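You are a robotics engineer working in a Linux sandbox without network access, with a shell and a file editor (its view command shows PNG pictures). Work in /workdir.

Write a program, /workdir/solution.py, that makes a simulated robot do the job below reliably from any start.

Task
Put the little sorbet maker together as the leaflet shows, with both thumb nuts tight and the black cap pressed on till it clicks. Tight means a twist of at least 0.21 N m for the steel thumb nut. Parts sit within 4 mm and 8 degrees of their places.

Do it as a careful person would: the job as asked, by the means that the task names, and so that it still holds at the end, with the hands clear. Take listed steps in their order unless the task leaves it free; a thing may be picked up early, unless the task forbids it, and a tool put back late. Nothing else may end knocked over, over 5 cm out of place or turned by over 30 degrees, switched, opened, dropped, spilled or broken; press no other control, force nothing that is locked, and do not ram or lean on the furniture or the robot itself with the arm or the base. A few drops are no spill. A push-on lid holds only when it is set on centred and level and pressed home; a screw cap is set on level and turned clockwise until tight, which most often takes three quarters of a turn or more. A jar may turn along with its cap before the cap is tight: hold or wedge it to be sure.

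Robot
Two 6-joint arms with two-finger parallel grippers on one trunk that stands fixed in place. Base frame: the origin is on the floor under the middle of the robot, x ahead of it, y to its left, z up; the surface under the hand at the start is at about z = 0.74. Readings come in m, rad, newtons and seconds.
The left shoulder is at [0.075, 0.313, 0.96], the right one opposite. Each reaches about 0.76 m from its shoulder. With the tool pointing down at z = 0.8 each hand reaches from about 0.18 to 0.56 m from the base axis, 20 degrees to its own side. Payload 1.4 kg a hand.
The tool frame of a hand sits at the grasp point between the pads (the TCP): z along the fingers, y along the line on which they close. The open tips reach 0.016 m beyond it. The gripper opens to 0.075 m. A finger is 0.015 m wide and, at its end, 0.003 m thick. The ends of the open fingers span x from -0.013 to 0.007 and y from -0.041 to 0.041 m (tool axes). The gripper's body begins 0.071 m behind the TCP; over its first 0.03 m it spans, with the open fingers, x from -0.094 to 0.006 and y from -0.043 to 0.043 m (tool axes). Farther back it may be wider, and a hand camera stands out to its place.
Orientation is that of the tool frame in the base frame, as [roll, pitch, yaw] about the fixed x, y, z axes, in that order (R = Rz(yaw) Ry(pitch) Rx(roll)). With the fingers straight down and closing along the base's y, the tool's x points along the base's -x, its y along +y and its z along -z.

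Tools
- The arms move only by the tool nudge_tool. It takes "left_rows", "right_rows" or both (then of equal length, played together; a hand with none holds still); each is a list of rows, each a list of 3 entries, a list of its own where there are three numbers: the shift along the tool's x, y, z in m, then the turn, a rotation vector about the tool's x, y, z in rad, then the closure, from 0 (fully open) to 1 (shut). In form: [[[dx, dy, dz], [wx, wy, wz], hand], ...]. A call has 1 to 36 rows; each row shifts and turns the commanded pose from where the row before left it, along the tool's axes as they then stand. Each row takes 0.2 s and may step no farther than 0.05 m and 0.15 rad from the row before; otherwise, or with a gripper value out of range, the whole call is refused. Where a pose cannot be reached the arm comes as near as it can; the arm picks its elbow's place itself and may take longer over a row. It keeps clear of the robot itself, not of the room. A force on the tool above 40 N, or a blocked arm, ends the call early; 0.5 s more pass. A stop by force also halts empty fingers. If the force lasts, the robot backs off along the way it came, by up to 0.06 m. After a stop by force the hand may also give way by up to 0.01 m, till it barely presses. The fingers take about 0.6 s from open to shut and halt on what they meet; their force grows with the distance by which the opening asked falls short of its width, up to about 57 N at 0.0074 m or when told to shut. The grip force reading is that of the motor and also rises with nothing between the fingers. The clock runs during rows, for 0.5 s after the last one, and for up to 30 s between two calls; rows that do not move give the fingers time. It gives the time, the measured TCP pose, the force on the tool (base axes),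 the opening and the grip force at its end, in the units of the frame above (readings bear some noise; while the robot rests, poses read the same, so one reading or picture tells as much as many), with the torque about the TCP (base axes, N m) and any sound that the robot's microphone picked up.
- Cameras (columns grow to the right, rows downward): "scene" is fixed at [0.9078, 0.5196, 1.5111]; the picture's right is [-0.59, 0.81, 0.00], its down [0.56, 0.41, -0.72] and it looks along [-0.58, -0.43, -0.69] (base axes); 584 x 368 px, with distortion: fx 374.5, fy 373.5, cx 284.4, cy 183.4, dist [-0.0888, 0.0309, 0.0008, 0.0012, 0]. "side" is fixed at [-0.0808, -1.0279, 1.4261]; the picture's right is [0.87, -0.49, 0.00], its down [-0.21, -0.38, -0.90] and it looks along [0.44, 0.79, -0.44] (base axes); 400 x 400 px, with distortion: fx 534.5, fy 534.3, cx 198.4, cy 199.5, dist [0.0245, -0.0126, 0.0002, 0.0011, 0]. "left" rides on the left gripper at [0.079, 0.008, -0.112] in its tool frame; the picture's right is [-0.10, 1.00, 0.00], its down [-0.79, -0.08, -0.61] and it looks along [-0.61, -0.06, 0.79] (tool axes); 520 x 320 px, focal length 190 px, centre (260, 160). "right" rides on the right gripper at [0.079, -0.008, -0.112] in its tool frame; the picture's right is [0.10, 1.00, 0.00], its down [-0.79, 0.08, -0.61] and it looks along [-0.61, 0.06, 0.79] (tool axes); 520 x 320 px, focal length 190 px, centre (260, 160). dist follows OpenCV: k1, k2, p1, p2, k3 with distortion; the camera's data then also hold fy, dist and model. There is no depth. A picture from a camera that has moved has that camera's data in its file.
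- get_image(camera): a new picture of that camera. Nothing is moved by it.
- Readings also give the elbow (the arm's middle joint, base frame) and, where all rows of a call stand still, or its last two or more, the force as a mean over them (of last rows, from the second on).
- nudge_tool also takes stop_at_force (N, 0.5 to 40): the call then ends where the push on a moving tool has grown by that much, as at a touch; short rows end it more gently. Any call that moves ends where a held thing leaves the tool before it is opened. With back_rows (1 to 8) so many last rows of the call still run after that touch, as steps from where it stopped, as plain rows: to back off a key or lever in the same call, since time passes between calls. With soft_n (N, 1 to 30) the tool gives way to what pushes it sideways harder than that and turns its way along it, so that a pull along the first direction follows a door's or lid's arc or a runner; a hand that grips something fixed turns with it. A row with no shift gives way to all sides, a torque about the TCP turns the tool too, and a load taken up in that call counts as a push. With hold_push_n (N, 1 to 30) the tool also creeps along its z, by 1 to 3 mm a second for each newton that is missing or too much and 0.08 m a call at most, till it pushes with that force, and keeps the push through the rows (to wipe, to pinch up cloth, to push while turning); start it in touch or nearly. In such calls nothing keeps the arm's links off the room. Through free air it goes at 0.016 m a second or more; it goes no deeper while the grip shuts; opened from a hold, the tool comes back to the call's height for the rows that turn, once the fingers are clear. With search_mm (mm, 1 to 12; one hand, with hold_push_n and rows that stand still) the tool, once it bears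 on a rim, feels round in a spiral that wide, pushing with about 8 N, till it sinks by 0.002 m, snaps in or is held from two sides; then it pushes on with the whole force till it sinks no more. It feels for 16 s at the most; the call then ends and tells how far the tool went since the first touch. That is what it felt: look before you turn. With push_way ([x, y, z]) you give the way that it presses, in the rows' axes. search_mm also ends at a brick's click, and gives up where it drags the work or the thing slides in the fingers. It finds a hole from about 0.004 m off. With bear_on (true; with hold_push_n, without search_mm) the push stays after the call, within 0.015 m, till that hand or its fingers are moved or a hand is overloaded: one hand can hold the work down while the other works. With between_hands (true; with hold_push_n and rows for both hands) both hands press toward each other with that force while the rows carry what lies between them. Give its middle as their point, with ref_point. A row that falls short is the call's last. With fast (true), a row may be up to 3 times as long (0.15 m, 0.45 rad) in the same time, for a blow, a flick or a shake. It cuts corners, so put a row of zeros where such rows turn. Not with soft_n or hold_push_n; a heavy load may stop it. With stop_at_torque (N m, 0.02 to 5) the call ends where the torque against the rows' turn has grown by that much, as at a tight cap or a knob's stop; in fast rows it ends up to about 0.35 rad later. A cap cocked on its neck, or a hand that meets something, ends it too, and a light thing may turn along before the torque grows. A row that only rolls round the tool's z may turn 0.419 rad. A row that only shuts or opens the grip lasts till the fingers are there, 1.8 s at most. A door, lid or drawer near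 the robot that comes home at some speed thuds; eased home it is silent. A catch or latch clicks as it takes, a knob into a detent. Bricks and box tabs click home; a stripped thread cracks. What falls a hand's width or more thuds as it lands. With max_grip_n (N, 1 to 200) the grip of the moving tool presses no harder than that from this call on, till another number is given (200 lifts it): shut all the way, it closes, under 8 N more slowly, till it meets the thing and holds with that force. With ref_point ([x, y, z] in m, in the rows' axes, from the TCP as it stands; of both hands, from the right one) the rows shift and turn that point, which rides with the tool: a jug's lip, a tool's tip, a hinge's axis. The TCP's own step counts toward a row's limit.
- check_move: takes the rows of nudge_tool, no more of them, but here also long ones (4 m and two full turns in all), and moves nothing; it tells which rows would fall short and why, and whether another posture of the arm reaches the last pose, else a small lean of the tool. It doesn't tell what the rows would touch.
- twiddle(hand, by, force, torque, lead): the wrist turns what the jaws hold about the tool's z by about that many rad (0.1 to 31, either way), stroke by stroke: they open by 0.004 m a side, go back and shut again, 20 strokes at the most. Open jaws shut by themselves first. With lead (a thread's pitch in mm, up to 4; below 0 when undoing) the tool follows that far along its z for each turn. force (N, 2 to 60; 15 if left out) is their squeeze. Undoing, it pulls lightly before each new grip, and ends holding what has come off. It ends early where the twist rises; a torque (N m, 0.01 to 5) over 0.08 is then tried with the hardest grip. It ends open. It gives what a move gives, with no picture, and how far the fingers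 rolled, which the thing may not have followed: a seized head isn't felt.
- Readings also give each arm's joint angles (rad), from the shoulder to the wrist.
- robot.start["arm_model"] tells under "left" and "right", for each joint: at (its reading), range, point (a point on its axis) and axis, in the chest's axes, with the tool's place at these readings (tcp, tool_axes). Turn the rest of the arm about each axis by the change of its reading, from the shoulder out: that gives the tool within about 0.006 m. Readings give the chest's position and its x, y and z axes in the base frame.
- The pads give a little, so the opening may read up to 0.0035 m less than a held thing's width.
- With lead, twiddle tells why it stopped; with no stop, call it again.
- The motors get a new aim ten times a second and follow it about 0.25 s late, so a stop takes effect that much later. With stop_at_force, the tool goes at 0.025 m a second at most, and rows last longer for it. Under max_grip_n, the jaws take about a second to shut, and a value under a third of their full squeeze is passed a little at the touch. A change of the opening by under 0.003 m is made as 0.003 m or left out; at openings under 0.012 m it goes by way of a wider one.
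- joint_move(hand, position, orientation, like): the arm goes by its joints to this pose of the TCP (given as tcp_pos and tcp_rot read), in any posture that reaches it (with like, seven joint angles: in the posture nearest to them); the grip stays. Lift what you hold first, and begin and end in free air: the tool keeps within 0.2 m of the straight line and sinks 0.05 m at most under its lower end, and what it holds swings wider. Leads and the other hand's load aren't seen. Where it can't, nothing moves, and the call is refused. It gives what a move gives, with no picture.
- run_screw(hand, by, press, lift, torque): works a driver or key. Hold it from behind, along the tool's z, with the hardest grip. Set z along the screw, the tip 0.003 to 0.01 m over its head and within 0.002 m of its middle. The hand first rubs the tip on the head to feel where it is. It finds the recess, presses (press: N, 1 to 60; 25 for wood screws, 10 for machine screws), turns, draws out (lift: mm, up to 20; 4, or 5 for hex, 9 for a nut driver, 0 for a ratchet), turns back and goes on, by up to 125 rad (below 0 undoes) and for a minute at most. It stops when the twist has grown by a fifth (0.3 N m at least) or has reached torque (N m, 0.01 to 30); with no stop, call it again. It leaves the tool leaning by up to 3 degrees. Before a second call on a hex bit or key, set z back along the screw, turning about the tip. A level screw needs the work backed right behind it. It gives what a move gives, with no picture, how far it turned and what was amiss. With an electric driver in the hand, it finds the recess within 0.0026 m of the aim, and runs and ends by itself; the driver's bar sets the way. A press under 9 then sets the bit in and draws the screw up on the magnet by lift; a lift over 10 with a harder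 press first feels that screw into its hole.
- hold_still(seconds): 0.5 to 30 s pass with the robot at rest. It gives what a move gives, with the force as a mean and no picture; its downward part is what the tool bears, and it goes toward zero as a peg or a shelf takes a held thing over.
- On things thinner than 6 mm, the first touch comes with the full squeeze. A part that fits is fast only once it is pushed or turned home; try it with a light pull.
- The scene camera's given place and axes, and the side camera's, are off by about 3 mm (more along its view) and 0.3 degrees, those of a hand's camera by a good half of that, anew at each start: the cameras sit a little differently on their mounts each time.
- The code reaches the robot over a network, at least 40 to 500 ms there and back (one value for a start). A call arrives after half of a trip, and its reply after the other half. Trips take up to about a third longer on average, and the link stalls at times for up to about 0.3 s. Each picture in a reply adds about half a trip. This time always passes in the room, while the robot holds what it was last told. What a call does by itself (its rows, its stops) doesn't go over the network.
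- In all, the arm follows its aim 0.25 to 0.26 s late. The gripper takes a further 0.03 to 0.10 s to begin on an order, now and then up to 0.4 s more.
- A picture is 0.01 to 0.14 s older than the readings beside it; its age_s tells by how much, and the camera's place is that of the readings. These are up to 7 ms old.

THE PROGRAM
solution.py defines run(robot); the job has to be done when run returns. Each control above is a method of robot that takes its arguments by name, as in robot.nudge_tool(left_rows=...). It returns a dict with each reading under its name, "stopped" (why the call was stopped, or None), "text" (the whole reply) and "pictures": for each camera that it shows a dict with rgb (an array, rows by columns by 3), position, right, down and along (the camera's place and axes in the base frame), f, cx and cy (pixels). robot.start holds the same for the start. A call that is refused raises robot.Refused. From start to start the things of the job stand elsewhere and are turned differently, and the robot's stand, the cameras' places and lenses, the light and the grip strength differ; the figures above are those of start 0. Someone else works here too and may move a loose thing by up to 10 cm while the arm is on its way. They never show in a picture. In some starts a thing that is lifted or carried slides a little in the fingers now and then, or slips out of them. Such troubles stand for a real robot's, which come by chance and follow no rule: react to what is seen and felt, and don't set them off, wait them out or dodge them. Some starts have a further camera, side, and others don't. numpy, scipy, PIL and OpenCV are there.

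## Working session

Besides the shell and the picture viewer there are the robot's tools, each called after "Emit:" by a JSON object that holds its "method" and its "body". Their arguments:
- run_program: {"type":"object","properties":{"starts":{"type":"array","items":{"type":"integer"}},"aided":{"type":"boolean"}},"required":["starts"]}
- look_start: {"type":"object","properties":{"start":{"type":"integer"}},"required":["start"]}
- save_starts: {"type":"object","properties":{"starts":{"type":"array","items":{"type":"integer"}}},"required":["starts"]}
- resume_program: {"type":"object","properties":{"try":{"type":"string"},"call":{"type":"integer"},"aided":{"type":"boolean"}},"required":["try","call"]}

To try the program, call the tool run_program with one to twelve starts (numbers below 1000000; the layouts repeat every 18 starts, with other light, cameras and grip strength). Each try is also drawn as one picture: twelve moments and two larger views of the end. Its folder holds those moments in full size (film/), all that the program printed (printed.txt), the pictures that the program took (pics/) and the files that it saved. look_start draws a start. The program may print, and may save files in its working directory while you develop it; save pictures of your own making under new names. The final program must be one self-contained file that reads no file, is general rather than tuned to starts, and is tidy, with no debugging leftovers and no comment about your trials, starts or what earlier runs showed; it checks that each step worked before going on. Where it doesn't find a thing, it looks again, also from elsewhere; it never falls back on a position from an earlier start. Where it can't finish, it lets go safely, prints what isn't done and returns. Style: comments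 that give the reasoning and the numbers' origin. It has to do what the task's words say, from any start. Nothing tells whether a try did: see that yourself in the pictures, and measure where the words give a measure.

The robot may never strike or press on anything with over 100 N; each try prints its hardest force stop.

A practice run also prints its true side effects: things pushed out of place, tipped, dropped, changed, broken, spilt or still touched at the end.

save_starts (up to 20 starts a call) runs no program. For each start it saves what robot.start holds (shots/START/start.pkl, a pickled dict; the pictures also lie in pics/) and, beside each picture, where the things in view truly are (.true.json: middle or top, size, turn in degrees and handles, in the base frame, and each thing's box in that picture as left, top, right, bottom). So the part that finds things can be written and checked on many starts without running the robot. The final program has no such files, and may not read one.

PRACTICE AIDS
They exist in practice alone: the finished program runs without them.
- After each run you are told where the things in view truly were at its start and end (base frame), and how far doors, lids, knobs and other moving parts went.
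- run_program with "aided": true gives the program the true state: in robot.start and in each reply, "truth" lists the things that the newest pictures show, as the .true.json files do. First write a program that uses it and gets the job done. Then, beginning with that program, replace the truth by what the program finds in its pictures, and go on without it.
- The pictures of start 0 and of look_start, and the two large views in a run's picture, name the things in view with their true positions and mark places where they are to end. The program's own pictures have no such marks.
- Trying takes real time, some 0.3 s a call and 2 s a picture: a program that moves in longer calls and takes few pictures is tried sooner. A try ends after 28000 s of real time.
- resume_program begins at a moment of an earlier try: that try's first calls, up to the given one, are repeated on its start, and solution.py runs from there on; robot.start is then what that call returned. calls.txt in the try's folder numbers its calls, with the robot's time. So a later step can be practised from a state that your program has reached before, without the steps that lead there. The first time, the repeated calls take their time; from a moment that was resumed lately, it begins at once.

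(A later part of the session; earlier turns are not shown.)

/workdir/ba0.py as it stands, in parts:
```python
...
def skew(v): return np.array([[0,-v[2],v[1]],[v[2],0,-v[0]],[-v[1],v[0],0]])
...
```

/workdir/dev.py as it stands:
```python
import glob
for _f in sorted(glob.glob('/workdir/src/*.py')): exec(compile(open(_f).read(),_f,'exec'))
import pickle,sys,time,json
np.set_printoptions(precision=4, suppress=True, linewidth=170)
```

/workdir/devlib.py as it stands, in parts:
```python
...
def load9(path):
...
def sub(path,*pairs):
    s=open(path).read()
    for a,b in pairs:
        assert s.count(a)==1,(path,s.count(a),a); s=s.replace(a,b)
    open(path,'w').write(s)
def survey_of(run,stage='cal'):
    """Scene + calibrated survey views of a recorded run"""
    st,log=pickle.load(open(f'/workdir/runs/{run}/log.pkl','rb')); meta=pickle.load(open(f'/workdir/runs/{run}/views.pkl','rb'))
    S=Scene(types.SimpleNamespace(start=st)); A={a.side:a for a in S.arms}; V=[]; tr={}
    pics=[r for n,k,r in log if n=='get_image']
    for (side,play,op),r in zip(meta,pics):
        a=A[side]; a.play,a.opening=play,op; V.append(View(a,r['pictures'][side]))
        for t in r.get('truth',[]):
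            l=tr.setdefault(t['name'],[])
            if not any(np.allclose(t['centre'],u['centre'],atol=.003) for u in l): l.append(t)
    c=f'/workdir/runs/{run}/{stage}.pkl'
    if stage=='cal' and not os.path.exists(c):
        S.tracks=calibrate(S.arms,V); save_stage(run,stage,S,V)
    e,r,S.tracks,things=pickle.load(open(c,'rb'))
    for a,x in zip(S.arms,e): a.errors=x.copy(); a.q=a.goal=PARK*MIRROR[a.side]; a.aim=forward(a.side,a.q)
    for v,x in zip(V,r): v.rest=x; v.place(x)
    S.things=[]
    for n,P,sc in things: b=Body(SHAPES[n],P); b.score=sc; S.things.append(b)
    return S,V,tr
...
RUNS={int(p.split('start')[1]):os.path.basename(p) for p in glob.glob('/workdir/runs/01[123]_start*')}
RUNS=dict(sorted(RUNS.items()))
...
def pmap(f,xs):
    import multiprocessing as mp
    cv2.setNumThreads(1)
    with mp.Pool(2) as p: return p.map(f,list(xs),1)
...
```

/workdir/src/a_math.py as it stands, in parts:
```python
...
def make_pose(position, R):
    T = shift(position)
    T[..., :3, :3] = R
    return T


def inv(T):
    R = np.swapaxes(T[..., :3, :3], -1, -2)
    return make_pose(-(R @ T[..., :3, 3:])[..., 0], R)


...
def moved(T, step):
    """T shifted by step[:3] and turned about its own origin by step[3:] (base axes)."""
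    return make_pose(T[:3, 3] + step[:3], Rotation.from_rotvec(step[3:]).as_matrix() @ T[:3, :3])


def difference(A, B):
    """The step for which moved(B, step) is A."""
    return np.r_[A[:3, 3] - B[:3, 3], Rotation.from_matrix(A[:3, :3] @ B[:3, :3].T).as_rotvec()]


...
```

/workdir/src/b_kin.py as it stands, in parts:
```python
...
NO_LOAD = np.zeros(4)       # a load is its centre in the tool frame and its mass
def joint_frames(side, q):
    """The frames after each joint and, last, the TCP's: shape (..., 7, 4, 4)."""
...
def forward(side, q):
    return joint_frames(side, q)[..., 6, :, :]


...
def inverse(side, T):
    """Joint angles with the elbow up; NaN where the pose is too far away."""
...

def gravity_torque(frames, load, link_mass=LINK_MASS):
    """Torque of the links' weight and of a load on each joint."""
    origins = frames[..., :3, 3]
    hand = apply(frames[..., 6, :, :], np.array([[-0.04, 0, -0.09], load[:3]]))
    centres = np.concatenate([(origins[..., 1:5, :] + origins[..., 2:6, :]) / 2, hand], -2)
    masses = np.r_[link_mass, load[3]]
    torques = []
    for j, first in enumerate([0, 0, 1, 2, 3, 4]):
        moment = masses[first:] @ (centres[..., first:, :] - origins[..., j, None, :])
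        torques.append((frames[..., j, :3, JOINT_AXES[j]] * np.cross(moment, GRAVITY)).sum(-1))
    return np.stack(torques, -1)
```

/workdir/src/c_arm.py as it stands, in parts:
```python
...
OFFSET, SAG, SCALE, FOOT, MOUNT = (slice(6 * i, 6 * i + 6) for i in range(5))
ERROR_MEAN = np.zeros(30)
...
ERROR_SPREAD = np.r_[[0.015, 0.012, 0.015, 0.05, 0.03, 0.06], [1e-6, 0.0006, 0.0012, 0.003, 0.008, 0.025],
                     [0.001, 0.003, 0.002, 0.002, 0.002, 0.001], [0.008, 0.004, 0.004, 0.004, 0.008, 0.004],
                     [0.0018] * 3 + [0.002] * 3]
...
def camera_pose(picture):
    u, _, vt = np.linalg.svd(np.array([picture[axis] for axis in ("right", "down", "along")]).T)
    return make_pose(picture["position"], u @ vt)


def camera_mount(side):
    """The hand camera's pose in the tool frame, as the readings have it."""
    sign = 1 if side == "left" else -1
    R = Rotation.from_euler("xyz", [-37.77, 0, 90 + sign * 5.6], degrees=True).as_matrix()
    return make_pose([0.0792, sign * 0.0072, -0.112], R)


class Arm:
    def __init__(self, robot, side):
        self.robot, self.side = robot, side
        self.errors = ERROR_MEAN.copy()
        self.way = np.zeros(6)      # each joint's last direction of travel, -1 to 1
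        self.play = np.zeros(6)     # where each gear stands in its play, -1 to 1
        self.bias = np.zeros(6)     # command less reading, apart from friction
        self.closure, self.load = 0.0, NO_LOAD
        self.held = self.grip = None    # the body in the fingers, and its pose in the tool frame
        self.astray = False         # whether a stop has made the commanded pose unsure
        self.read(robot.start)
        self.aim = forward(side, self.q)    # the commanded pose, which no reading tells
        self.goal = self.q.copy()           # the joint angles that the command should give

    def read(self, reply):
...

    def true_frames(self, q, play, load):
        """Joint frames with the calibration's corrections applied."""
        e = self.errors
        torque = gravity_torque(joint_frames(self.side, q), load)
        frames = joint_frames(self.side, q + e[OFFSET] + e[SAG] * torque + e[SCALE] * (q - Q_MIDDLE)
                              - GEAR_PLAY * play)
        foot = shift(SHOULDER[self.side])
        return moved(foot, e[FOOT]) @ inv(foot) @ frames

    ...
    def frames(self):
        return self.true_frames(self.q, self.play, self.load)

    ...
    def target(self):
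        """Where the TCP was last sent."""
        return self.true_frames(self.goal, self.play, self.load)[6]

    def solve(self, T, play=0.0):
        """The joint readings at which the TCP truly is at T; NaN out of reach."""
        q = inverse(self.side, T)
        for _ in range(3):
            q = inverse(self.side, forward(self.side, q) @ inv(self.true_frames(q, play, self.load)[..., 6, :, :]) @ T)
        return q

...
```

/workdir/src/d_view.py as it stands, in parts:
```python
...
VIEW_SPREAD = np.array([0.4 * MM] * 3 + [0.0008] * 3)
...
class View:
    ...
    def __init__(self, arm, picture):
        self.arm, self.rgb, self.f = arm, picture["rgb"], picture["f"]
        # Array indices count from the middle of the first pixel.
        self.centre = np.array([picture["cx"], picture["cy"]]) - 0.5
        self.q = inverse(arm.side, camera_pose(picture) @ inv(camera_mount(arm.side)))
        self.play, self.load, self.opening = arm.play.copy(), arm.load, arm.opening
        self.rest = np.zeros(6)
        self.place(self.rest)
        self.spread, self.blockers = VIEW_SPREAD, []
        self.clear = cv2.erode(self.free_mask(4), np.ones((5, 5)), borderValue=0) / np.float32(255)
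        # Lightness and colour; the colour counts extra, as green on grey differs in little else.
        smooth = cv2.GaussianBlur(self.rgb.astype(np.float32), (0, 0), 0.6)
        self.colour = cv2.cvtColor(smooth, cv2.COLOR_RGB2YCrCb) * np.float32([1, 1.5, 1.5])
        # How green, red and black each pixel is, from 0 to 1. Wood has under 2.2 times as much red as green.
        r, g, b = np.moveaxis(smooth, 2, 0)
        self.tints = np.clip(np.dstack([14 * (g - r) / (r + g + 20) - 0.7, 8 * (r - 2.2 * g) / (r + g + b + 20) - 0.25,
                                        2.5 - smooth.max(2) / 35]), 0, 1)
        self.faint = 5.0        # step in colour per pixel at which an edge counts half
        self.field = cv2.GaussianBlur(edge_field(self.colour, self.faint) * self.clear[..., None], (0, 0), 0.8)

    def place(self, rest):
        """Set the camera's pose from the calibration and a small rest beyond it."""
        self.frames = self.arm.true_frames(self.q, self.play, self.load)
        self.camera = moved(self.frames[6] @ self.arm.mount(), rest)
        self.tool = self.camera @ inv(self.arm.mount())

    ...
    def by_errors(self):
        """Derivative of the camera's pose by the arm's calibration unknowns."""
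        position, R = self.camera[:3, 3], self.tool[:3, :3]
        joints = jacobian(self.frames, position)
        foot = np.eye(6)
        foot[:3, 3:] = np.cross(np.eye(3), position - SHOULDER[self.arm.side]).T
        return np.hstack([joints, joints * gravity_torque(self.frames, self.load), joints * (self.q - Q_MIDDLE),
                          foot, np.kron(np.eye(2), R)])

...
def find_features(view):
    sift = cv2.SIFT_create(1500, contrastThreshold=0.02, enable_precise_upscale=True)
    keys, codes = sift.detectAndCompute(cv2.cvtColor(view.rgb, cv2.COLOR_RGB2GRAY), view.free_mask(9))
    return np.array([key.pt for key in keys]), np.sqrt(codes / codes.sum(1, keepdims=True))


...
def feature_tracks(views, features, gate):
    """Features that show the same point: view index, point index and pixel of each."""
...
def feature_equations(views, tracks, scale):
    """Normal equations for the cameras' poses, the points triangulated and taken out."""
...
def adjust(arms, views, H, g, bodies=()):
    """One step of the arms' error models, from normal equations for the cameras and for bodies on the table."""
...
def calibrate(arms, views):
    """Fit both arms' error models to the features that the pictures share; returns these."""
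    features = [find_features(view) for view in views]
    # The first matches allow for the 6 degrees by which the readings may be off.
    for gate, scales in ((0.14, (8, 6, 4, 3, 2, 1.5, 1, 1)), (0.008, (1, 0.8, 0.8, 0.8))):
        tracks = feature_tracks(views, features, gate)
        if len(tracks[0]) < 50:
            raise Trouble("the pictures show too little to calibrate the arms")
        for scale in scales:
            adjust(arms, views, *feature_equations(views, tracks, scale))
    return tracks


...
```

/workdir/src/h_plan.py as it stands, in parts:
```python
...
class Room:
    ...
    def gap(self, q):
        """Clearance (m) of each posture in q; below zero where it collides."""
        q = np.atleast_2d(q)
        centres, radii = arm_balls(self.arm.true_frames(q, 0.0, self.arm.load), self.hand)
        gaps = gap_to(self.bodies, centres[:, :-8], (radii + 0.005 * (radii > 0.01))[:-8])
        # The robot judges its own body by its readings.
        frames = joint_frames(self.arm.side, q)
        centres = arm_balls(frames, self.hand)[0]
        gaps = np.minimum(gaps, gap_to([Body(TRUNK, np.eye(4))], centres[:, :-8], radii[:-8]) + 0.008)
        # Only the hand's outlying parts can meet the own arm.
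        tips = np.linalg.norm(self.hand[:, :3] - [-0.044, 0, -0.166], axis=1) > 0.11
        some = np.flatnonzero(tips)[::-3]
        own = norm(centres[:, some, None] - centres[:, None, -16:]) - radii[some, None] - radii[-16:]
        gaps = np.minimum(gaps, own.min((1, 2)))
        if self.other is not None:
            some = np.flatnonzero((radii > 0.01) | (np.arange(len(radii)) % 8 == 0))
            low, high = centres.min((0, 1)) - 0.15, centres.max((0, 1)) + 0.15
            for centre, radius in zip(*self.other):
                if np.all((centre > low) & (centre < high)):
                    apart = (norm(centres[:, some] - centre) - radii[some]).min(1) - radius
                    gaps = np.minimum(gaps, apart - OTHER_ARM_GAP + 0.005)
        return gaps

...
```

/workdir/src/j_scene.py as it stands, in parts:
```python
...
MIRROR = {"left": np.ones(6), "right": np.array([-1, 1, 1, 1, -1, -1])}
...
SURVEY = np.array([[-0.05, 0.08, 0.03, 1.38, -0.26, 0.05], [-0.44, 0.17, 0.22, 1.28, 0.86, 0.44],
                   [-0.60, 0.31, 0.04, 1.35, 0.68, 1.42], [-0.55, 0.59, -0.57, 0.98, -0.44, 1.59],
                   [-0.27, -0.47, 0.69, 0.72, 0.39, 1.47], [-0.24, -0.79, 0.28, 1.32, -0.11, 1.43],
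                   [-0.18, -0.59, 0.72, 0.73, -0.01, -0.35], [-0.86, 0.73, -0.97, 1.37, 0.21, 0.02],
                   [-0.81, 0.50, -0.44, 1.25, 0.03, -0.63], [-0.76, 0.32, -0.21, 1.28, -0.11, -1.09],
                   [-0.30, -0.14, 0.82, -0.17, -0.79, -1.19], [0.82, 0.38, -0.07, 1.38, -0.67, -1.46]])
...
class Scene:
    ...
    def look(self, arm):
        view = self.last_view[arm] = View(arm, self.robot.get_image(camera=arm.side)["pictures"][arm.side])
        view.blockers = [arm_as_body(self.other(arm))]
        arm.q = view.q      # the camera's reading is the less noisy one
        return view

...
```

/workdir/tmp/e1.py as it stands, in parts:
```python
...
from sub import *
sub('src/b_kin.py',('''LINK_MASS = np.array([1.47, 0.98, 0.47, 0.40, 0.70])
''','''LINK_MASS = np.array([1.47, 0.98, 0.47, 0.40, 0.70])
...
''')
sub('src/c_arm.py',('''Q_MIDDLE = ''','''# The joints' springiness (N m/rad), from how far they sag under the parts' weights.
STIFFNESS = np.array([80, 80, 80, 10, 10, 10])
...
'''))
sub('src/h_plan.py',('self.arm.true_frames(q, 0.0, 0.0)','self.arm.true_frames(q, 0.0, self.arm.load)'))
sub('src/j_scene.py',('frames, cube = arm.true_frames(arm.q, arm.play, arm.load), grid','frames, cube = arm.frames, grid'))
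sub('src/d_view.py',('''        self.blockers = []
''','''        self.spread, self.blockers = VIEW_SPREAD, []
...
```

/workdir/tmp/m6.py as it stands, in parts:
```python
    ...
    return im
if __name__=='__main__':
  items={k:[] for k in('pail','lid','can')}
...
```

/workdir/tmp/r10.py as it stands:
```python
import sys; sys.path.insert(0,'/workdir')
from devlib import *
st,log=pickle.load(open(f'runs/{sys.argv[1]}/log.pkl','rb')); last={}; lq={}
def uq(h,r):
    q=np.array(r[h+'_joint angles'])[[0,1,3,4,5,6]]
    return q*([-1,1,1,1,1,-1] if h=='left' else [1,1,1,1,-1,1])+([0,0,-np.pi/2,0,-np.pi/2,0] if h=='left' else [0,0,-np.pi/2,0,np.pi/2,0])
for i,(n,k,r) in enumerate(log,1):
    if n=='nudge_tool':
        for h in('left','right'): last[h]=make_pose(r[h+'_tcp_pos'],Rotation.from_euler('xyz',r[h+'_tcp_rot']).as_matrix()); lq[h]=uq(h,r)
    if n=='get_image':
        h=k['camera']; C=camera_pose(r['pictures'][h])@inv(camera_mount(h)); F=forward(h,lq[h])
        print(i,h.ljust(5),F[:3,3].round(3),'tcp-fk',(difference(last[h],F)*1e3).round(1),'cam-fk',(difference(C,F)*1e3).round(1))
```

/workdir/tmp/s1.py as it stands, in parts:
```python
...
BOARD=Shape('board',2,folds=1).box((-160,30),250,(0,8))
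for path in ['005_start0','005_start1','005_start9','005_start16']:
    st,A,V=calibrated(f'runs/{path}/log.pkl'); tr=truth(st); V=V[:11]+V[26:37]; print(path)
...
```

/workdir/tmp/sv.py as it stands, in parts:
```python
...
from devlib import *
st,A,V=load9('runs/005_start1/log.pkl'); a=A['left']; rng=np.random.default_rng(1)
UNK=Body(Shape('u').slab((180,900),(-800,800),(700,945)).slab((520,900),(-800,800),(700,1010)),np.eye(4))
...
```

```bash
cd /workdir && python3 tmp/r10.py 012_start9 | head -30; python3 - <<'E'
import sys; sys.path.insert(0,'/workdir')
from devlib import *
st,log=pickle.load(open('runs/016_start9/log.pkl','rb'))
r=[x for x in log if x[0]=='nudge_tool'][5][2]
print({k:v for k,v in r.items() if k not in('pictures','truth')})
r=[x for x in log if x[0]=='get_image'][5][2]
print({k:v for k,v in r.items() if k not in('pictures',)}); print({k:v for k,v in list(r['pictures'].values())[0].items() if k!='rgb'})
for q in SURVEY: print(q, gravity_torque(joint_frames('left',q),NO_LOAD).round(2))
print(st['arm_model'])
E
```

```text
4 left  [0.326 0.246 1.019] tcp-fk [-0.1 -0.1  0.3  0.5 -1.1 -0.1] cam-fk [-0.8 -0.2 -0.5 -1.3  1.5 -0.9]
6 left  [0.35  0.316 1.019] tcp-fk [ 0.1  0.3 -0.  -0.7 -0.4  2.4] cam-fk [-0.3 -0.1 -0.7  0.9 -0.   2. ]
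8 left  [0.403 0.233 1.012] tcp-fk [ 0.3 -0.5  0.1 -0.6 -0.5 -1.2] cam-fk [-0.3 -1.7 -0.8 -0.6 -1.  -1.6]
10 left  [ 0.508 -0.01   1.031] tcp-fk [ 0.1 -0.4 -0.1 -0.8 -0.5 -0.1] cam-fk [-0.7 -1.4 -1.4  0.1  2.  -1.5]
12 left  [0.351 0.328 1.028] tcp-fk [ 0.3  0.2 -0.1 -1.   0.2  1.4] cam-fk [-0.  -0.3 -0.3  1.  -0.2  0.2]
14 left  [0.242 0.281 1.138] tcp-fk [ 0.3 -0.2  0.4 -1.1 -2.2 -0.8] cam-fk [-0.5 -0.5  0.3 -0.1 -2.1 -0.7]
16 left  [0.303 0.24  0.996] tcp-fk [-0.4 -0.2 -0.  -1.3 -0.1  0.7] cam-fk [-1.2  0.3 -0.5 -1.1  0.8 -0.5]
18 left  [ 0.4   -0.042  1.042] tcp-fk [-0.1 -0.  -0.1  0.3 -0.4 -1. ] cam-fk [-0.6  0.  -0.5  0.8  0.7 -0.5]
20 left  [ 0.337 -0.023  0.992] tcp-fk [ 0.5  0.3  0.4 -0.7 -0.9  1.2] cam-fk [-0.2  0.7 -0.1 -0.5 -0.2  0.9]
22 left  [0.291 0.002 1.007] tcp-fk [ 0.   0.2  0.3 -0.1 -0.1  0.7] cam-fk [-0.7  0.6 -0.4  0.3 -0.4  0.2]
24 left  [0.343 0.057 1.02 ] tcp-fk [ 0.4  0.2  0.2 -0.8 -0.9  0.4] cam-fk [-0.6  0.5 -1.1  0.3 -0.2 -0.5]
26 left  [0.395 0.458 1.013] tcp-fk [ 0.3 -0.2  0.1 -0.1 -2.  -2.1] cam-fk [-0.8 -0.4 -1.1  0.  -0.9 -1. ]
29 right [ 0.323 -0.248  1.017] tcp-fk [-0.4  0.3  0.2  1.  -0.1  2.2] cam-fk [0.8 0.8 0.7 1.2 0.2 1.9]
31 right [ 0.352 -0.314  1.017] tcp-fk [ 0.1 -0.1  0.1  1.3 -1.  -1.9] cam-fk [ 1.2  0.9  0.6  0.8 -1.5 -0.9]
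33 right [ 0.404 -0.232  1.011] tcp-fk [ 0.   0.3 -0.1  0.6  0.9  0. ] cam-fk [1.2 2.  0.1 0.1 0.1 0.6]
35 right [0.509 0.01  1.034] tcp-fk [-0.   0.1 -0.4  0.7  0.8 -0.4] cam-fk [ 1.7  1.8  0.5  0.4 -0.4  1.8]
37 right [ 0.351 -0.328  1.028] tcp-fk [ 0.1  0.4 -0.1 -0.5  0.2 -0.1] cam-fk [ 1.1  1.4  0.4  0.6  0.2 -0.2]
39 right [ 0.241 -0.283  1.139] tcp-fk [-0.1 -0.1 -0.8 -0.2  2.1 -0.8] cam-fk [ 0.9  1.2  0.1 -0.1  2.6 -0.6]
41 right [ 0.302 -0.238  0.997] tcp-fk [ 0.  -0.1  0.1 -0.6  0.3 -2.4] cam-fk [ 0.7 -0.   0.3  0.4  0.7 -1.7]
43 right [0.399 0.042 1.041] tcp-fk [ 0.3 -0.1 -0.2 -1.1  0.2  1. ] cam-fk [ 1.4  0.7  0.3 -0.9 -0.3 -0.2]
45 right [0.335 0.021 0.994] tcp-fk [ 0.2 -0.1 -0.1 -0.5 -0.1 -0.8] cam-fk [ 0.9  0.3  0.1 -0.3  0.5 -0.7]
47 right [0.292 0.001 1.008] tcp-fk [ 0.1  0.   0.4  2.2 -1.   0.7] cam-fk [ 0.9  0.4  0.7  1.6 -1.3  0.3]
49 right [ 0.346 -0.057  1.02 ] tcp-fk [-0.4  0.3  0.1 -0.5  1.9  1.4] cam-fk [ 0.4  0.6 -0.4  1.   1.4  1.5]
51 right [ 0.394 -0.459  1.013] tcp-fk [-0.   0.   0.7 -1.9 -1.   0.9] cam-fk [ 0.6  1.1  0.8 -1.  -2.2 -0.2]
{'stopped': None, 'text': "t: 314.3\nleft_tcp_pos: [0.2236, 0.5315, 1.0542]\nleft_tcp_rot: [-3.14, 0.426, -2.192]\nleft_ft_force: [1.1, 1.5, 2.0]\nleft_ft_torque: [-0.04, 0.0, 0.0]\nleft_opening: 0.075\nleft_grasp_force: 0.0\nleft_joint angles: [-0.956, -0.145, 0.0, 1.674, 1.187, 1.567, -0.007]\nleft_elbow: [0.05, 0.285, 1.2209]\nright_tcp_pos: [0.3024, -0.2195, 0.766]\nright_tcp_rot: [-3.133, 0.019, -3.067]\nright_ft_force: [0.2, -1.0, 4.5]\nright_ft_torque: [-0.02, 0.02, 0.0]\nright_opening: 0.044\nright_grasp_force: 0.0\nright_joint angles: [0.291, 0.433, 0.0, 2.244, 0.447, 1.583, 0.216]\nright_elbow: [0.185, -0.2621, 1.1998]\nright joints allow a turn about the tool's z of: [1.92, -2.443]\nchest position: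 [0.0, -0.0001, 0.9599]\nchest axes: [[1.0, 0.0, 0.0], [0.0, 1.0, 0.0], [0.0, 0.0, 1.0]]", 't': 314.3, 'left_tcp_pos': [0.2236, 0.5315, 1.0542], 'left_tcp_rot': [-3.14, 0.426, -2.192], 'left_ft_force': [1.1, 1.5, 2.0], 'left_ft_torque': [-0.04, 0.0, 0.0], 'left_opening': 0.075, 'left_grasp_force': 0.0, 'left_joint angles': [-0.956, -0.145, 0.0, 1.674, 1.187, 1.567, -0.007], 'left_elbow': [0.05, 0.285, 1.2209], 'right_tcp_pos': [0.3024, -0.2195, 0.766], 'right_tcp_rot': [-3.133, 0.019, -3.067], 'right_ft_force': [0.2, -1.0, 4.5], 'right_ft_torque': [-0.02, 0.02, 0.0], 'right_opening': 0.044, 'right_grasp_force': 0.0, 'right_joint angles': [0.291, 0.433, 0.0, 2.244, 0.447, 1.583, 0.216], 'right_elbow': [0.185, -0.2621, 1.1998], "right joints allow a turn about the tool's z of": [1.92, -2.443], 'chest position': [0.0, -0.0001, 0.9599], 'chest axes': [[1.0, 0.0, 0.0], [0.0, 1.0, 0.0], [0.0, 0.0, 1.0]], 'real': (1798423025.2101052, 1798423026.8535824)}
{'stopped': None, 'text': 'taken', 'taken': '', 'truth': [{'name': 'little sorbet pail', 'centre': [0.322, -0.036, 0.838], 'size': [0.226, 0.162, 0.197], 'yaw': 160.0, 'tilt': 0, 'foot_top_z': [0.74, 0.937]}, {'name': 'little cream can', 'centre': [0.322, -0.036, 0.821], 'size': [0.084, 0.084, 0.135], 'yaw': -36.0, 'tilt': 0, 'foot_top_z': [0.754, 0.889]}, {'name': 'little dasher', 'centre': [0.323, -0.036, 0.856], 'size': [0.073, 0.073, 0.196], 'yaw': -22.0, 'tilt': 0, 'foot_top_z': [0.758, 0.954]}, {'name': 'can lid', 'centre': [0.323, -0.035, 0.907], 'size': [0.092, 0.092, 0.027], 'yaw': 48.0, 'tilt': 1, 'foot_top_z': [0.893, 0.921]}, {'name': 'iron bridge', 'centre': [0.465, 0.227, 0.766], 'size': [0.224, 0.03, 0.012], 'yaw': -90.0, 'tilt': 0, 'foot_top_z': [0.76, 0.772]}, {'name': 'little crank', 'centre': [0.383, 0.176, 0.777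], 'size': [0.089, 0.024, 0.066], 'yaw': -27.0, 'tilt': 9, 'foot_top_z': [0.738, 0.817]}, {'name': 'steel thumb nut', 'centre': [0.387, 0.384, 0.749], 'size': [0.029, 0.025, 0.018], 'yaw': 82.0, 'tilt': 0, 'foot_top_z': [0.74, 0.758]}, {'name': 'steel thumb nut', 'centre': [0.272, 0.243, 0.749], 'size': [0.029, 0.025, 0.018], 'yaw': -100.0, 'tilt': 0, 'foot_top_z': [0.74, 0.758]}, {'name': 'shaft cap', 'centre': [0.499, 0.027, 0.75], 'size': [0.022, 0.022, 0.02], 'yaw': -119.0, 'tilt': 0, 'foot_top_z': [0.74, 0.76]}, {'name': 'sorbet maker leaflet', 'centre': [0.629, 0.167, 0.873], 'size': [0.42, 0.193, 0.265], 'yaw': -90.0, 'tilt': 0, 'foot_top_z': [0.74, 1.005]}, {'name': 'jalousie leaflet', 'centre': [0.631, -0.257, 0.873], 'size': [0.42, 0.193, 0.265], 'yaw': 90.0, 'tilt': 0, 'foot_top_z': [0.74, 1.005]}, {'name': 'brass column', 'centre': [0.318, 0.445, 0.79], 'size': [0.025, 0.025, 0.084], 'yaw': -90.0, 'tilt': 0, 'foot_top_z': [0.748, 0.832]}], 'real': (1798423101.0082233, 1798423102.0896509)}
{'position': array([ 0.3962, -0.0614,  1.0388]), 'right': array([-0.418 , -0.9076, -0.0398]), 'down': array([-0.7399,  0.3146,  0.5946]), 'along': array([-0.5271,  0.278 , -0.803 ]), 'f': 189.9, 'cx': 260.0, 'cy': 160.0, 'age_s': 0.061}
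[-0.05  0.08  0.03  1.38 -0.26  0.05] [0.   5.83 5.15 0.09 0.13 0.01]
[-0.44  0.17  0.22  1.28  0.86  0.44] [ 0.    6.33  4.89 -0.15 -0.4  -0.02]
[-0.6   0.31  0.04  1.35  0.68  1.42] [ 0.    7.48  4.89 -0.18 -0.35  0.  ]
[-0.55  0.59 -0.57  0.98 -0.44  1.59] [ 0.   10.49  5.76  0.79  0.17 -0.02]
[-0.27 -0.47  0.69  0.72  0.39  1.47] [ 0.    2.09  5.95  0.85 -0.18 -0.02]
[-0.24 -0.79  0.28  1.32 -0.11  1.43] [ 0.   -1.29  4.76  1.03  0.02 -0.02]
[-0.18 -0.59  0.72  0.73 -0.01 -0.35] [0.   1.29 6.02 0.95 0.01 0.01]
[-0.86  0.73 -0.97  1.37  0.21  0.02] [ 0.   10.8   5.13  0.61 -0.1  -0.01]
[-0.81  0.5  -0.44  1.25  0.03 -0.63] [0.   9.46 5.38 0.36 0.   0.  ]
[-0.76  0.32 -0.21  1.28 -0.11 -1.09] [0.   7.99 5.31 0.25 0.08 0.01]
[-0.3  -0.14  0.82 -0.17 -0.79 -1.19] [0.   4.57 5.76 1.15 0.19 0.03]
[ 0.82  0.38 -0.07  1.38 -0.67 -1.46] [ 0.    8.08  4.92 -0.17  0.34 -0.  ]
{'left': {'at': [0.44052, 0.10559, 0.0, 1.57725, 1.45421, 1.56277, 0.44017], 'range': [[-2.58309, 3.01942], [-1.53589, 2.05949], [0.0, 0.0], [0.03491, 3.05433], [-1.53589, 1.53589], [0.03491, 3.10669], [-2.05949, 2.05949]], 'point': [[0.06, 0.3, -0.0409], [0.0781, 0.2915, 0.0], [0.0781, 0.2915, 0.0], [0.1033, 0.2796, 0.2625], [0.3296, 0.1729, 0.2947], [0.3656, 0.156, 0.2209], [0.3299, 0.1725, 0.1854]], 'axis': [[0.0, 0.0, -1.0], [0.4264, 0.9046, 0.0], [0.0, 0.0, 0.0], [0.4264, 0.9046, 0.0], [0.4264, 0.9046, 0.0], [0.9045, -0.4264, 0.0045], [-0.0007, 0.0091, 1.0]], 'slides': [False, False, False, False, False, False, False], 'tcp': [0.286, 0.1713, 0.0544], 'tool_axes': [[-1.0, 0.0004, -0.0007], [0.0004, 1.0, -0.0091], [0.0007, -0.0091, -1.0]]}, 'right': {'at': [0.69743, 0.1487, 0.0, 1.52978, 1.45875, 1.57097, 0.69324], 'range': [[-2.58309, 3.01942], [-1.53589, 2.05949], [0.0, 0.0], [0.03491, 3.05433], [-1.53589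, 1.53589], [0.03491, 3.10669], [-2.05949, 2.05949]], 'point': [[0.06, -0.3, -0.0409], [0.0753, -0.2871, 0.0], [0.0753, -0.2871, 0.0], [0.1053, -0.262, 0.2611], [0.2969, -0.1015, 0.2944], [0.3275, -0.0759, 0.2206], [0.2973, -0.1012, 0.1851]], 'axis': [[0.0, 0.0, 1.0], [-0.6422, 0.7665, 0.0], [0.0, 0.0, 0.0], [-0.6422, 0.7665, 0.0], [-0.6422, 0.7665, 0.0], [-0.7665, -0.6422, -0.0045], [0.0035, 0.0028, -1.0]], 'slides': [False, False, False, False, False, False, False], 'tcp': [0.2538, -0.101, 0.054], 'tool_axes': [[-1.0, -0.0041, -0.0035], [-0.0041, 1.0, 0.0028], [0.0035, 0.0028, -1.0]]}}
```

```bash
cd /workdir && cat > tmp/n1.py <<'E'
import sys; sys.path.insert(0,'/workdir')
from devlib import *
for s in (0,1,9,12,16):
    st,log=pickle.load(open(f'runs/{RUNS[s]}/log.pkl','rb')); last={}; P={'left':[],'right':[]}
    for n,k,r in log:
        if n=='nudge_tool':
            for h in P: last[h]=make_pose(r[h+'_tcp_pos'],Rotation.from_euler('xyz',r[h+'_tcp_rot']).as_matrix())
        if n=='get_image':
            h=k['camera']; P[h].append((last[h],camera_pose(r['pictures'][h])))
    for h in P:
        A=np.vstack([np.c_[np.eye(3),T[:3,:3]] for T,C in P[h]])
        d=np.array([difference(C,T@camera_mount(h)) for T,C in P[h]])
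        out=[]
        for y in (d[:,:3].ravel(),d[:,3:].ravel()):
            x=np.linalg.solve(A.T@A+0.02*np.eye(6),A.T@y); out+=[(x*1e3).round(1),'rms %.2f'%(1e3*np.std(y-A@x))]
        print(s,h,*out)
E
python3 tmp/n1.py
```

```text
0 left [ 0.5 -0.5 -0.8 -0.2  0.5 -0.5] rms 0.20 [-1.4 -0.2 -0.  -0.3  0.2  0. ] rms 0.94
0 right [-1.2  0.5  0.  -0.1 -0.5 -0.4] rms 0.16 [-1.3 -0.1  0.1  0.1  0.3  0.4] rms 0.85
1 left [-0.6 -0.4 -1.2 -0.1  0.4 -0.5] rms 0.34 [-0.  -1.1  0.1  0.5  0.5 -1.2] rms 1.22
1 right [ 0.5  1.1  0.1 -0.4 -0.6 -0.4] rms 0.23 [-1.  -1.2  0.4  0.7  0.5 -0.5] rms 0.65
9 left [-0.8 -0.3 -0.9 -0.3  0.5 -0.3] rms 0.26 [ 0.8  0.5 -1.1  0.3  0.3 -0.7] rms 0.83
9 right [ 0.9  1.   0.  -0.1 -0.6 -0.3] rms 0.26 [ 0.1 -0.5  0.6 -0.2  0.3  0.5] rms 0.69
12 left [ 0.3  0.5 -1.  -0.3  0.5 -0.6] rms 0.28 [-0.9 -1.   0.1  0.7  0.4 -0.7] rms 0.94
12 right [ 0.1 -1.1  0.  -0.3 -0.4 -0.4] rms 0.21 [-1.5 -1.2  0.7  0.4  0.3  0.2] rms 0.75
16 left [-0.3 -0.7 -0.7 -0.3  0.6 -0.3] rms 0.18 [-0.1  1.  -0.1  0.1 -0.  -0.2] rms 0.88
16 right [-0.1  1.2  0.1 -0.2 -0.5 -0.4] rms 0.15 [-0.4  1.2  0.1 -0.   0.3  0.1] rms 0.72
```

```bash
cd /workdir
python3 - <<'E'
from sub import *
sub('src/c_arm.py',
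("    return make_pose([0.0792, sign * 0.0072, -0.112], R)","    return make_pose([0.079, sign * 0.0077, -0.1124], R)"),
("        self.closure, self.load = 0.0, NO_LOAD\n","        self.skew = np.zeros(6)     # the camera's reading less the tool's, which is constant in the base frame\n        self.closure, self.load = 0.0, NO_LOAD\n"),
("def true_frames(self, q, play, load):","def true_frames(self, q, play):"),
("torque = gravity_torque(joint_frames(self.side, q), load)\n        frames","torque = gravity_torque(joint_frames(self.side, q))\n        frames"),
("self.true_frames(self.q, self.play, self.load)","self.true_frames(self.q, self.play)"),
("self.true_frames(self.goal, self.play, self.load)","self.true_frames(self.goal, self.play)"),
("self.true_frames(q, play, self.load)","self.true_frames(q, play)"),
("    def true_frames(",'''    def angles(self, camera):
        """The joint readings that go with a reading of the camera's pose, which is less noisy than the tool's."""
        return inverse(self.side, moved(camera, -self.skew) @ inv(camera_mount(self.side)))

    def true_frames('''))
sub('src/b_kin.py',("def gravity_torque(frames, load, link_mass","def gravity_torque(frames, load=NO_LOAD, link_mass"))
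sub('src/d_view.py',
("        self.q = inverse(arm.side, camera_pose(picture) @ inv(camera_mount(arm.side)))\n        self.play, self.load, self.opening = arm.play.copy(), arm.load, arm.opening\n",
 "        self.reading = camera_pose(picture)\n        self.skew = difference(self.reading, forward(arm.side, arm.q) @ camera_mount(arm.side))\n        self.q, self.play, self.opening = arm.angles(self.reading), arm.play.copy(), arm.opening\n"),
("self.arm.true_frames(self.q, self.play, self.load)","self.arm.true_frames(self.q, self.play)"),
("gravity_torque(self.frames, self.load)","gravity_torque(self.frames)"),
('''    features = [find_features(view) for view in views]
''','''    for arm in arms:
        arm.skew = np.mean([view.skew for view in views if view.arm is arm], 0)
    for view in views:
        view.q = view.arm.angles(view.reading)
        view.place(view.rest)
    features = [find_features(view) for view in views]
'''))
sub('src/h_plan.py',("self.arm.true_frames(q, 0.0, self.arm.load)","self.arm.true_frames(q, 0.0)"))
sub('src/j_scene.py',("        arm.q = view.q      # the camera's reading is the less noisy one\n","        arm.q = view.q\n"))
sub('devlib.py',('''    pics=[r for n,k,r in log if n=='get_image']
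    for (side,play,op),r in zip(meta,pics):
        a=A[side]; a.play''','''    pics=[(r,log[i-1][2]) for i,(n,k,r) in enumerate(log) if n=='get_image']
    for (side,play,op),(r,before) in zip(meta,pics):
        a=A[side]; a.read(before); a.play'''),
('''    e,r,S.tracks,things=pickle.load(open(c,'rb'))
''','''    e,r,S.tracks,things=pickle.load(open(c,'rb'))
    for a in S.arms: a.skew=np.mean([v.skew for v in V if v.arm is a],0)
    for v in V: v.q=v.arm.angles(v.reading)
'''))
E
cat > tmp/n2.py <<'E'
import sys; sys.path.insert(0,'/workdir')
from devlib import *
import devlib,dev
def one(name):
    if name[:3] in('011','012','013'):
        S,V,tr=survey_of(name); arms=S.arms
        for a in arms: a.errors=ERROR_MEAN.copy()
    else:
        st,A,V=load9(f'runs/{name}/log.pkl'); arms=list(A.values())
    for v in V: v.rest=np.zeros(6); v.place(v.rest)
    keep=dev.VIEW_SPREAD.copy()
    tracks=calibrate(arms,V)
    dev.VIEW_SPREAD[:]=[.0015]*3+[.005]*3
    for sc in (1,.8,.8): adjust(arms,V,*feature_equations(V,tracks,sc))
    F=[find_features(v) for v in V]; tracks=feature_tracks(V,F,0.008)
    for sc in (1,.8,.8): adjust(arms,V,*feature_equations(V,tracks,sc))
    dev.VIEW_SPREAD[:]=keep
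    H,g=feature_equations(V,tracks,.8)
    print(name,len(V),len(tracks[0]),flush=True)
    return dict(name=name,H=H,g=g,errors=[a.errors for a in arms],views=[dict(arm=arms.index(v.arm),side=v.arm.side,q=v.q,play=v.play,rest=v.rest,A=v.by_errors(),tau=gravity_torque(v.frames),camera=v.camera) for v in V])
names=list(RUNS.values())+['005_start0','005_start1','005_start9','005_start16']
D=pmap(one,names); pickle.dump(D,open('tmp/evid.pkl','wb'))
E
time python3 tmp/n2.py
```

```text
011_start0 24 2965
012_start1 24 3762
011_start2 24 3431
012_start3 24 3458
012_start4 24 4021
012_start5 24 4202
012_start7 24 3015
012_start6 24 4568
012_start8 24 4490
012_start9 24 5043
013_start11 24 2233
013_start10 24 2930
013_start12 24 2896
013_start13 24 5194
013_start14 24 2708
013_start16 24 2332
013_start15 24 4276
013_start17 24 4694
005_start0 52 10922
005_start1 52 13157
005_start16 52 9500
005_start9 52 15684
real	5m6.986s
user	9m55.787s
sys	0m8.778s
```

```bash
cd /workdir && cat > tmp/n3.py <<'E'
import sys; sys.path.insert(0,'/workdir')
from devlib import *
D=pickle.load(open('tmp/evid.pkl','rb'))
def em(extra,names,iters=25,show=True,spread0=0.003,D=D,drop=()):
    """extra(view)-> (6,k) joint-space regressors"""
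    k=len(names); n=30+k
    mu=np.r_[ERROR_MEAN,np.zeros(k)]; var=np.r_[ERROR_SPREAD,np.full(k,spread0)]**2
    for i in drop: mu[i]=0; var[i]=1e-12
    rj=np.full(6,0.001**2); rc=np.array([.0003**2]*3+[.0004**2]*3)
    pre=[]
    for d in D:
        V=d['views']; A=np.zeros((6*len(V),2*n)); m0=np.zeros(6*len(V)); Js=[]
        for i,v in enumerate(V):
            J=v['A'][:,:6]; Js.append(J); sg=np.ones(n)
            B=np.c_[v['A'],J@extra(v)] if k else v['A']
            if v['side']=='right': 
                sg[OFFSET]=MIRROR['right']; sg[FOOT]=[1,-1,1,-1,1,-1]; sg[MOUNT]=[1,-1,1,-1,1,-1]
            A[6*i:6*i+6,n*v['arm']:n*v['arm']+n]=B*sg
            m0[6*i:6*i+6]=-v['A']@d['errors'][v['arm']]-v['rest']
        pre.append((A,m0,Js))
    for it in range(iters):
        ev=0; TH=[]; TV=[]; RJ=[]; RC=[]; RES=[]
        for d,(A,m0,Js) in zip(D,pre):
            H,g=d['H']*0.5,d['g']*0.5; N=len(g)
            from scipy.linalg import block_diag
            JJ=block_diag(*Js); full=np.hstack([A,JJ,np.eye(N)]); pv=np.r_[var,var,np.tile(rj,len(Js)),np.tile(rc,len(Js))]
            m=m0+A@np.r_[mu,mu]; S=(full*pv)@full.T; b=H@m+g
            K=np.linalg.inv(np.eye(N)+H@S)
            u=K@b; ev+=0.5*m@H@m+g@m-0.5*b@S@u-0.5*np.linalg.slogdet(K)[1]
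            post=-pv*(full.T@u); pvar=pv-pv**2*np.einsum('ij,ij->j',full,K@H@full)
            TH+=list(post[:2*n].reshape(2,n)); TV+=list(pvar[:2*n].reshape(2,n))
            RJ.append(np.c_[post[2*n:2*n+N].reshape(-1,6),pvar[2*n:2*n+N].reshape(-1,6)]); RC.append(np.c_[post[2*n+N:].reshape(-1,6),pvar[2*n+N:].reshape(-1,6)])
        TH,TV=np.array(TH),np.array(TV); RJa,RCa=np.vstack(RJ),np.vstack(RC)
        gam=np.maximum(1-TV/var,1e-6)
        step=TH.sum(0)/np.maximum(gam.sum(0),2); mu=mu+0.5*step
        var=np.maximum(var**.3*(((TH-TH.mean(0))**2).sum(0)/gam.sum(0))**.7,1e-12)
        rj=np.maximum((RJa[:,:6]**2).sum(0)/np.maximum((1-RJa[:,6:]/rj).sum(0),1e-6),1e-10)
        x=(RCa[:,:6]**2).sum(0).reshape(2,3).sum(1)/(1-RCa[:,6:]/rc).sum(0).reshape(2,3).sum(1); rc=np.repeat(np.maximum(x,1e-10),3)
    print('evidence %.0f'%ev,'rest joints',(np.sqrt(rj)*1e3).round(2),'cart',(np.sqrt(rc[::3])*1e3).round(2))
    if show:
        for nm,s in (('offset',OFFSET),('sag',SAG),('scale',SCALE),('foot',FOOT),('mount',MOUNT)): print('  ',nm,(mu[s]*1e3).round(1),(np.sqrt(var[s])*1e3).round(1))
        print('  ',' '.join('%s=%.2f±%.2f'%(a,1e3*b,1e3*np.sqrt(c)) for a,b,c in zip(names,mu[30:],var[30:])))
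    return RJ,TH+mu
if __name__=='__main__':
    em(None,[])
    for t0 in (0.02,0.1):
        em(lambda v:np.c_[np.diag(np.tanh(v['tau']/t0))[:,1:],-np.diag(v['play'])],['s2','s3','s4','s5','s6']+['p%d'%i for i in range(1,7)])
E
time python3 tmp/n3.py
```

```text
evidence 6959 rest joints [0.59 0.64 0.15 0.64 0.76 1.16] cart [0.55 0.64]
   offset [  0.1   1.9 -32.4   7.9  -2.   -7.4] [ 5.6  5.7  5.6 40.1 22.9 42.2]
   sag [ 0.   1.2  5.8  3.6 18.9 34.3] [0.  0.1 0.8 0.9 0.2 0.7]
   scale [ 0.8  0.1  1.   1.   0.7 -0.2] [0.5 0.3 0.  1.  0.1 0.1]
   foot [  2.9   0.9  -1.   -0.1 -17.    0.1] [9.8 2.3 2.  2.1 5.6 2.5]
   mount [ 0.2  0.1 -0.  -0.3  0.1 -0.4] [1.4 0.9 1.5 1.7 1.5 6.2]
   
evidence 6668 rest joints [0.6  0.29 0.06 0.4  0.69 1.16] cart [0.5  0.45]
   offset [  0.3  -0.5 -18.1   2.5  -2.2  -7. ] [ 5.6  5.7  6.3 40.3 23.  42. ]
   sag [ 0.   1.   2.3  4.4 15.7 32. ] [0.  0.1 0.3 0.5 0.2 0.4]
   scale [ 0.5 -0.5  0.3  0.8  1.7 -0.4] [0.5 0.5 0.  0.4 0.2 0.1]
   foot [  2.9   0.7  -1.    0.1 -17.    0.3] [9.8 2.3 1.9 2.2 5.6 2.5]
   mount [ 0.3  0.1 -0.2  0.  -0.4 -0.3] [1.4 0.8 1.5 1.8 1.5 6.5]
   s2=4.13±0.64 s3=8.65±1.27 s4=1.40±0.47 s5=0.85±0.04 s6=0.18±0.03 p1=-0.02±0.29 p2=-0.08±0.08 p3=-0.11±0.08 p4=0.05±0.05 p5=0.18±0.05 p6=-0.56±0.27
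evidence 6662 rest joints [0.63 0.29 0.07 0.4  0.68 1.15] cart [0.5  0.44]
   offset [  0.3  -0.4 -17.9   2.6  -2.1  -6.9] [ 5.6  5.7  6.4 40.4 23.  42.1]
   sag [ 0.   1.   2.2  4.1 15.1 33.7] [0.  0.1 0.2 0.3 0.2 1. ]
   scale [ 0.5 -0.5  0.4  0.6  2.2 -0.4] [0.5 0.5 0.  0.4 0.2 0.1]
   foot [  2.9   0.7  -1.    0.  -17.    0.3] [9.8 2.3 1.9 2.2 5.6 2.5]
   mount [ 0.3  0.1 -0.2  0.  -0.3 -0.4] [1.4 0.9 1.5 1.8 1.5 6.4]
   s2=4.08±0.65 s3=8.78±1.27 s4=1.73±0.48 s5=1.48±0.02 s6=0.25±0.11 p1=-0.06±0.27 p2=-0.09±0.05 p3=-0.07±0.09 p4=0.03±0.04 p5=0.12±0.05 p6=-0.52±0.25
real	0m4.866s
user	0m9.121s
sys	0m0.252s
```

```bash
cd /workdir && cat > tmp/n4.py <<'E'
import sys; sys.path.insert(0,'/workdir'); sys.path.insert(0,'/workdir/tmp')
from n3 import *
for q in ([0.46,-0.03,1.04,0.73,-0.73,-1.36],[0.48,0.40,1.15,0.20,-0.73,-1.36]): print(gravity_torque(joint_frames('left',np.array(q))))
T=np.array([v['tau'] for d in D for v in d['views']]); print(np.percentile(T,[0,1,5,25,50,75,95,100],axis=0))
Q=np.array([v['q']*MIRROR[v['side']] for d in D for v in d['views']]); print(np.percentile(Q,[0,1,5,25,50,75,95,100],axis=0))
base=lambda v:np.diag(np.tanh(v['tau']/0.05))[:,[1,3,4]]; bn=['s2','s4','s5']
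em(base,bn,show=False)
for nm,f in (('sin',np.sin),('cos',np.cos),('sin2',lambda q:np.sin(2*q))):
    print(nm); em(lambda v:np.c_[base(v),np.diag(f(v['q']))],bn+[nm+str(i) for i in range(1,7)])
print('tau2'); em(lambda v:np.c_[base(v),np.diag(v['tau']*abs(v['tau'])/[1,100,30,1,.2,1])[:,1:5]],bn+['t2','t3','t4','t5'])
E
time python3 tmp/n4.py
```

```text
[ 0.      3.1733  3.4285 -0.2316  0.3641 -0.0007]
[ 0.      4.3834  1.0704 -0.2448  0.3635 -0.001 ]
[[-0.2085 -1.7539  4.5355 -0.2858 -0.4165 -0.0262]
 [-0.167  -1.517   4.6299 -0.2464 -0.4025 -0.0258]
 [-0.1356 -1.4136  4.7482 -0.1932 -0.352  -0.0183]
 [-0.0447  4.4724  5.0475  0.2214 -0.1346 -0.0066]
 [ 0.0015  6.8635  5.3284  0.5467 -0.0097 -0.0009]
 [ 0.0525  8.1678  5.7417  0.8419  0.104   0.0057]
 [ 0.1335 10.7272  6.0167  1.1145  0.3489  0.0185]
 [ 0.2112 11.0477  6.1944  1.2119  0.4166  0.026 ]]
[[-1.0585 -0.8004 -1.0149 -0.1757 -0.7948 -1.4703]
 [-1.0393 -0.7981 -0.9874 -0.172  -0.7919 -1.4639]
 [-0.8624 -0.7877 -0.9546 -0.1592 -0.7842 -1.4531]
 [-0.6116 -0.1437 -0.4256  0.9655 -0.2642 -0.6272]
 [-0.3246  0.1787  0.0199  1.256  -0.0903  0.0496]
 [-0.134   0.382   0.265   1.351   0.2178  0.717 ]
 [ 0.8151  0.7192  0.8158  1.3847  0.8509  1.5841]
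 [ 0.8265  0.7495  0.826   1.4089  0.8631  1.5956]]
evidence 6703 rest joints [0.65 0.33 0.08 0.41 0.68 1.26] cart [0.5  0.46]
sin
evidence 6702 rest joints [0.65 0.33 0.08 0.4  0.68 1.25] cart [0.5  0.46]
   offset [  0.    0.4 -12.1   4.2  -2.1  -6.9] [ 5.5  5.7  6.4 40.3 23.  42. ]
   sag [ 0.   0.9  2.8  4.1 16.1 42.5] [0.  0.1 0.3 0.3 0.2 0.8]
   scale [ 1.   0.1  0.2  1.6  1.2 -0.2] [0.1 0.4 0.  0.3 0.1 0.1]
   foot [  2.9   0.7  -1.   -0.2 -17.    0. ] [9.8 2.3 1.9 2.2 5.6 2.5]
   mount [ 0.3  0.1 -0.2  0.  -0.3 -0.4] [1.4 0.8 1.5 1.8 1.5 6.6]
   s2=3.89±0.64 s4=1.40±0.54 s5=1.21±0.02 sin1=-0.44±0.25 sin2=-0.46±0.23 sin3=-0.03±0.04 sin4=-1.78±0.31 sin5=1.03±0.14 sin6=0.07±0.04
cos
evidence 6686 rest joints [0.65 0.3  0.06 0.41 0.67 1.23] cart [0.5  0.47]
   offset [  0.3  -1.  -13.1   4.2  -2.   -7.2] [ 5.5  5.7  6.5 40.2 22.8 41.9]
   sag [ 0.   1.   3.3  4.3 15.4 43. ] [0.  0.1 0.1 0.4 0.2 0.7]
   scale [ 0.6 -0.2  1.1  0.1  1.8 -0.2] [0.3 0.5 0.  0.2 0.2 0.1]
   foot [  2.9   0.9  -1.   -0.2 -17.    0.3] [9.8 2.3 1.9 2.2 5.6 2.6]
   mount [ 0.3  0.1 -0.1  0.  -0.3 -0.1] [1.4 0.8 1.5 1.8 1.5 6.6]
   s2=3.34±0.63 s4=1.38±0.54 s5=1.18±0.02 cos1=0.11±0.06 cos2=2.15±0.05 cos3=-2.72±0.04 cos4=-3.11±0.13 cos5=1.09±0.06 cos6=0.02±0.39
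sin2
evidence 6694 rest joints [0.65 0.32 0.06 0.41 0.66 1.21] cart [0.5  0.49]
   offset [  0.2   0.5 -16.1   3.1  -2.   -7. ] [ 5.5  5.7  6.4 40.2 23.  42. ]
   sag [ 0.   1.   3.5  4.4 15.7 48.5] [0.  0.1 0.2 0.3 0.2 0.8]
   scale [ 1.2  0.1 -0.4  1.6  2.  -0.3] [0.2 0.4 0.  0.3 0.2 0.1]
   foot [  2.9   0.8  -1.   -0.2 -17.    0.2] [9.8 2.3 1.9 2.2 5.6 2.5]
   mount [ 0.3  0.1 -0.1  0.  -0.3 -0.1] [1.4 0.8 1.5 1.8 1.5 6.6]
   s2=3.74±0.64 s4=1.38±0.55 s5=1.18±0.02 sin21=-0.44±0.13 sin22=-0.48±0.14 sin23=0.78±0.07 sin24=-1.19±0.01 sin25=-0.01±0.07 sin26=0.36±0.00
tau2
evidence 6698 rest joints [0.65 0.31 0.07 0.39 0.67 1.25] cart [0.5  0.47]
   offset [  0.4  -0.  -14.9   2.1  -2.1  -6.8] [ 5.5  5.7  6.5 40.3 23.  42. ]
   sag [ 0.   1.1  4.6  5.2 17.3 43.4] [0.  0.1 0.2 0.3 0.1 0.7]
   scale [ 0.6 -0.   0.3  0.7  1.6 -0.2] [0.3 0.5 0.  0.3 0.1 0.1]
   foot [  2.9   0.7  -1.   -0.2 -17.    0.4] [9.8 2.3 1.9 2.2 5.6 2.5]
   mount [ 0.3  0.  -0.2  0.  -0.3 -0.5] [1.4 0.8 1.5 1.8 1.5 6.5]
   s2=4.04±0.66 s4=1.27±0.54 s5=0.99±0.02 t2=-1.20±0.21 t3=-6.46±0.42 t4=-0.34±0.12 t5=-1.13±0.38
real	0m7.660s
user	0m14.831s
sys	0m0.272s
```

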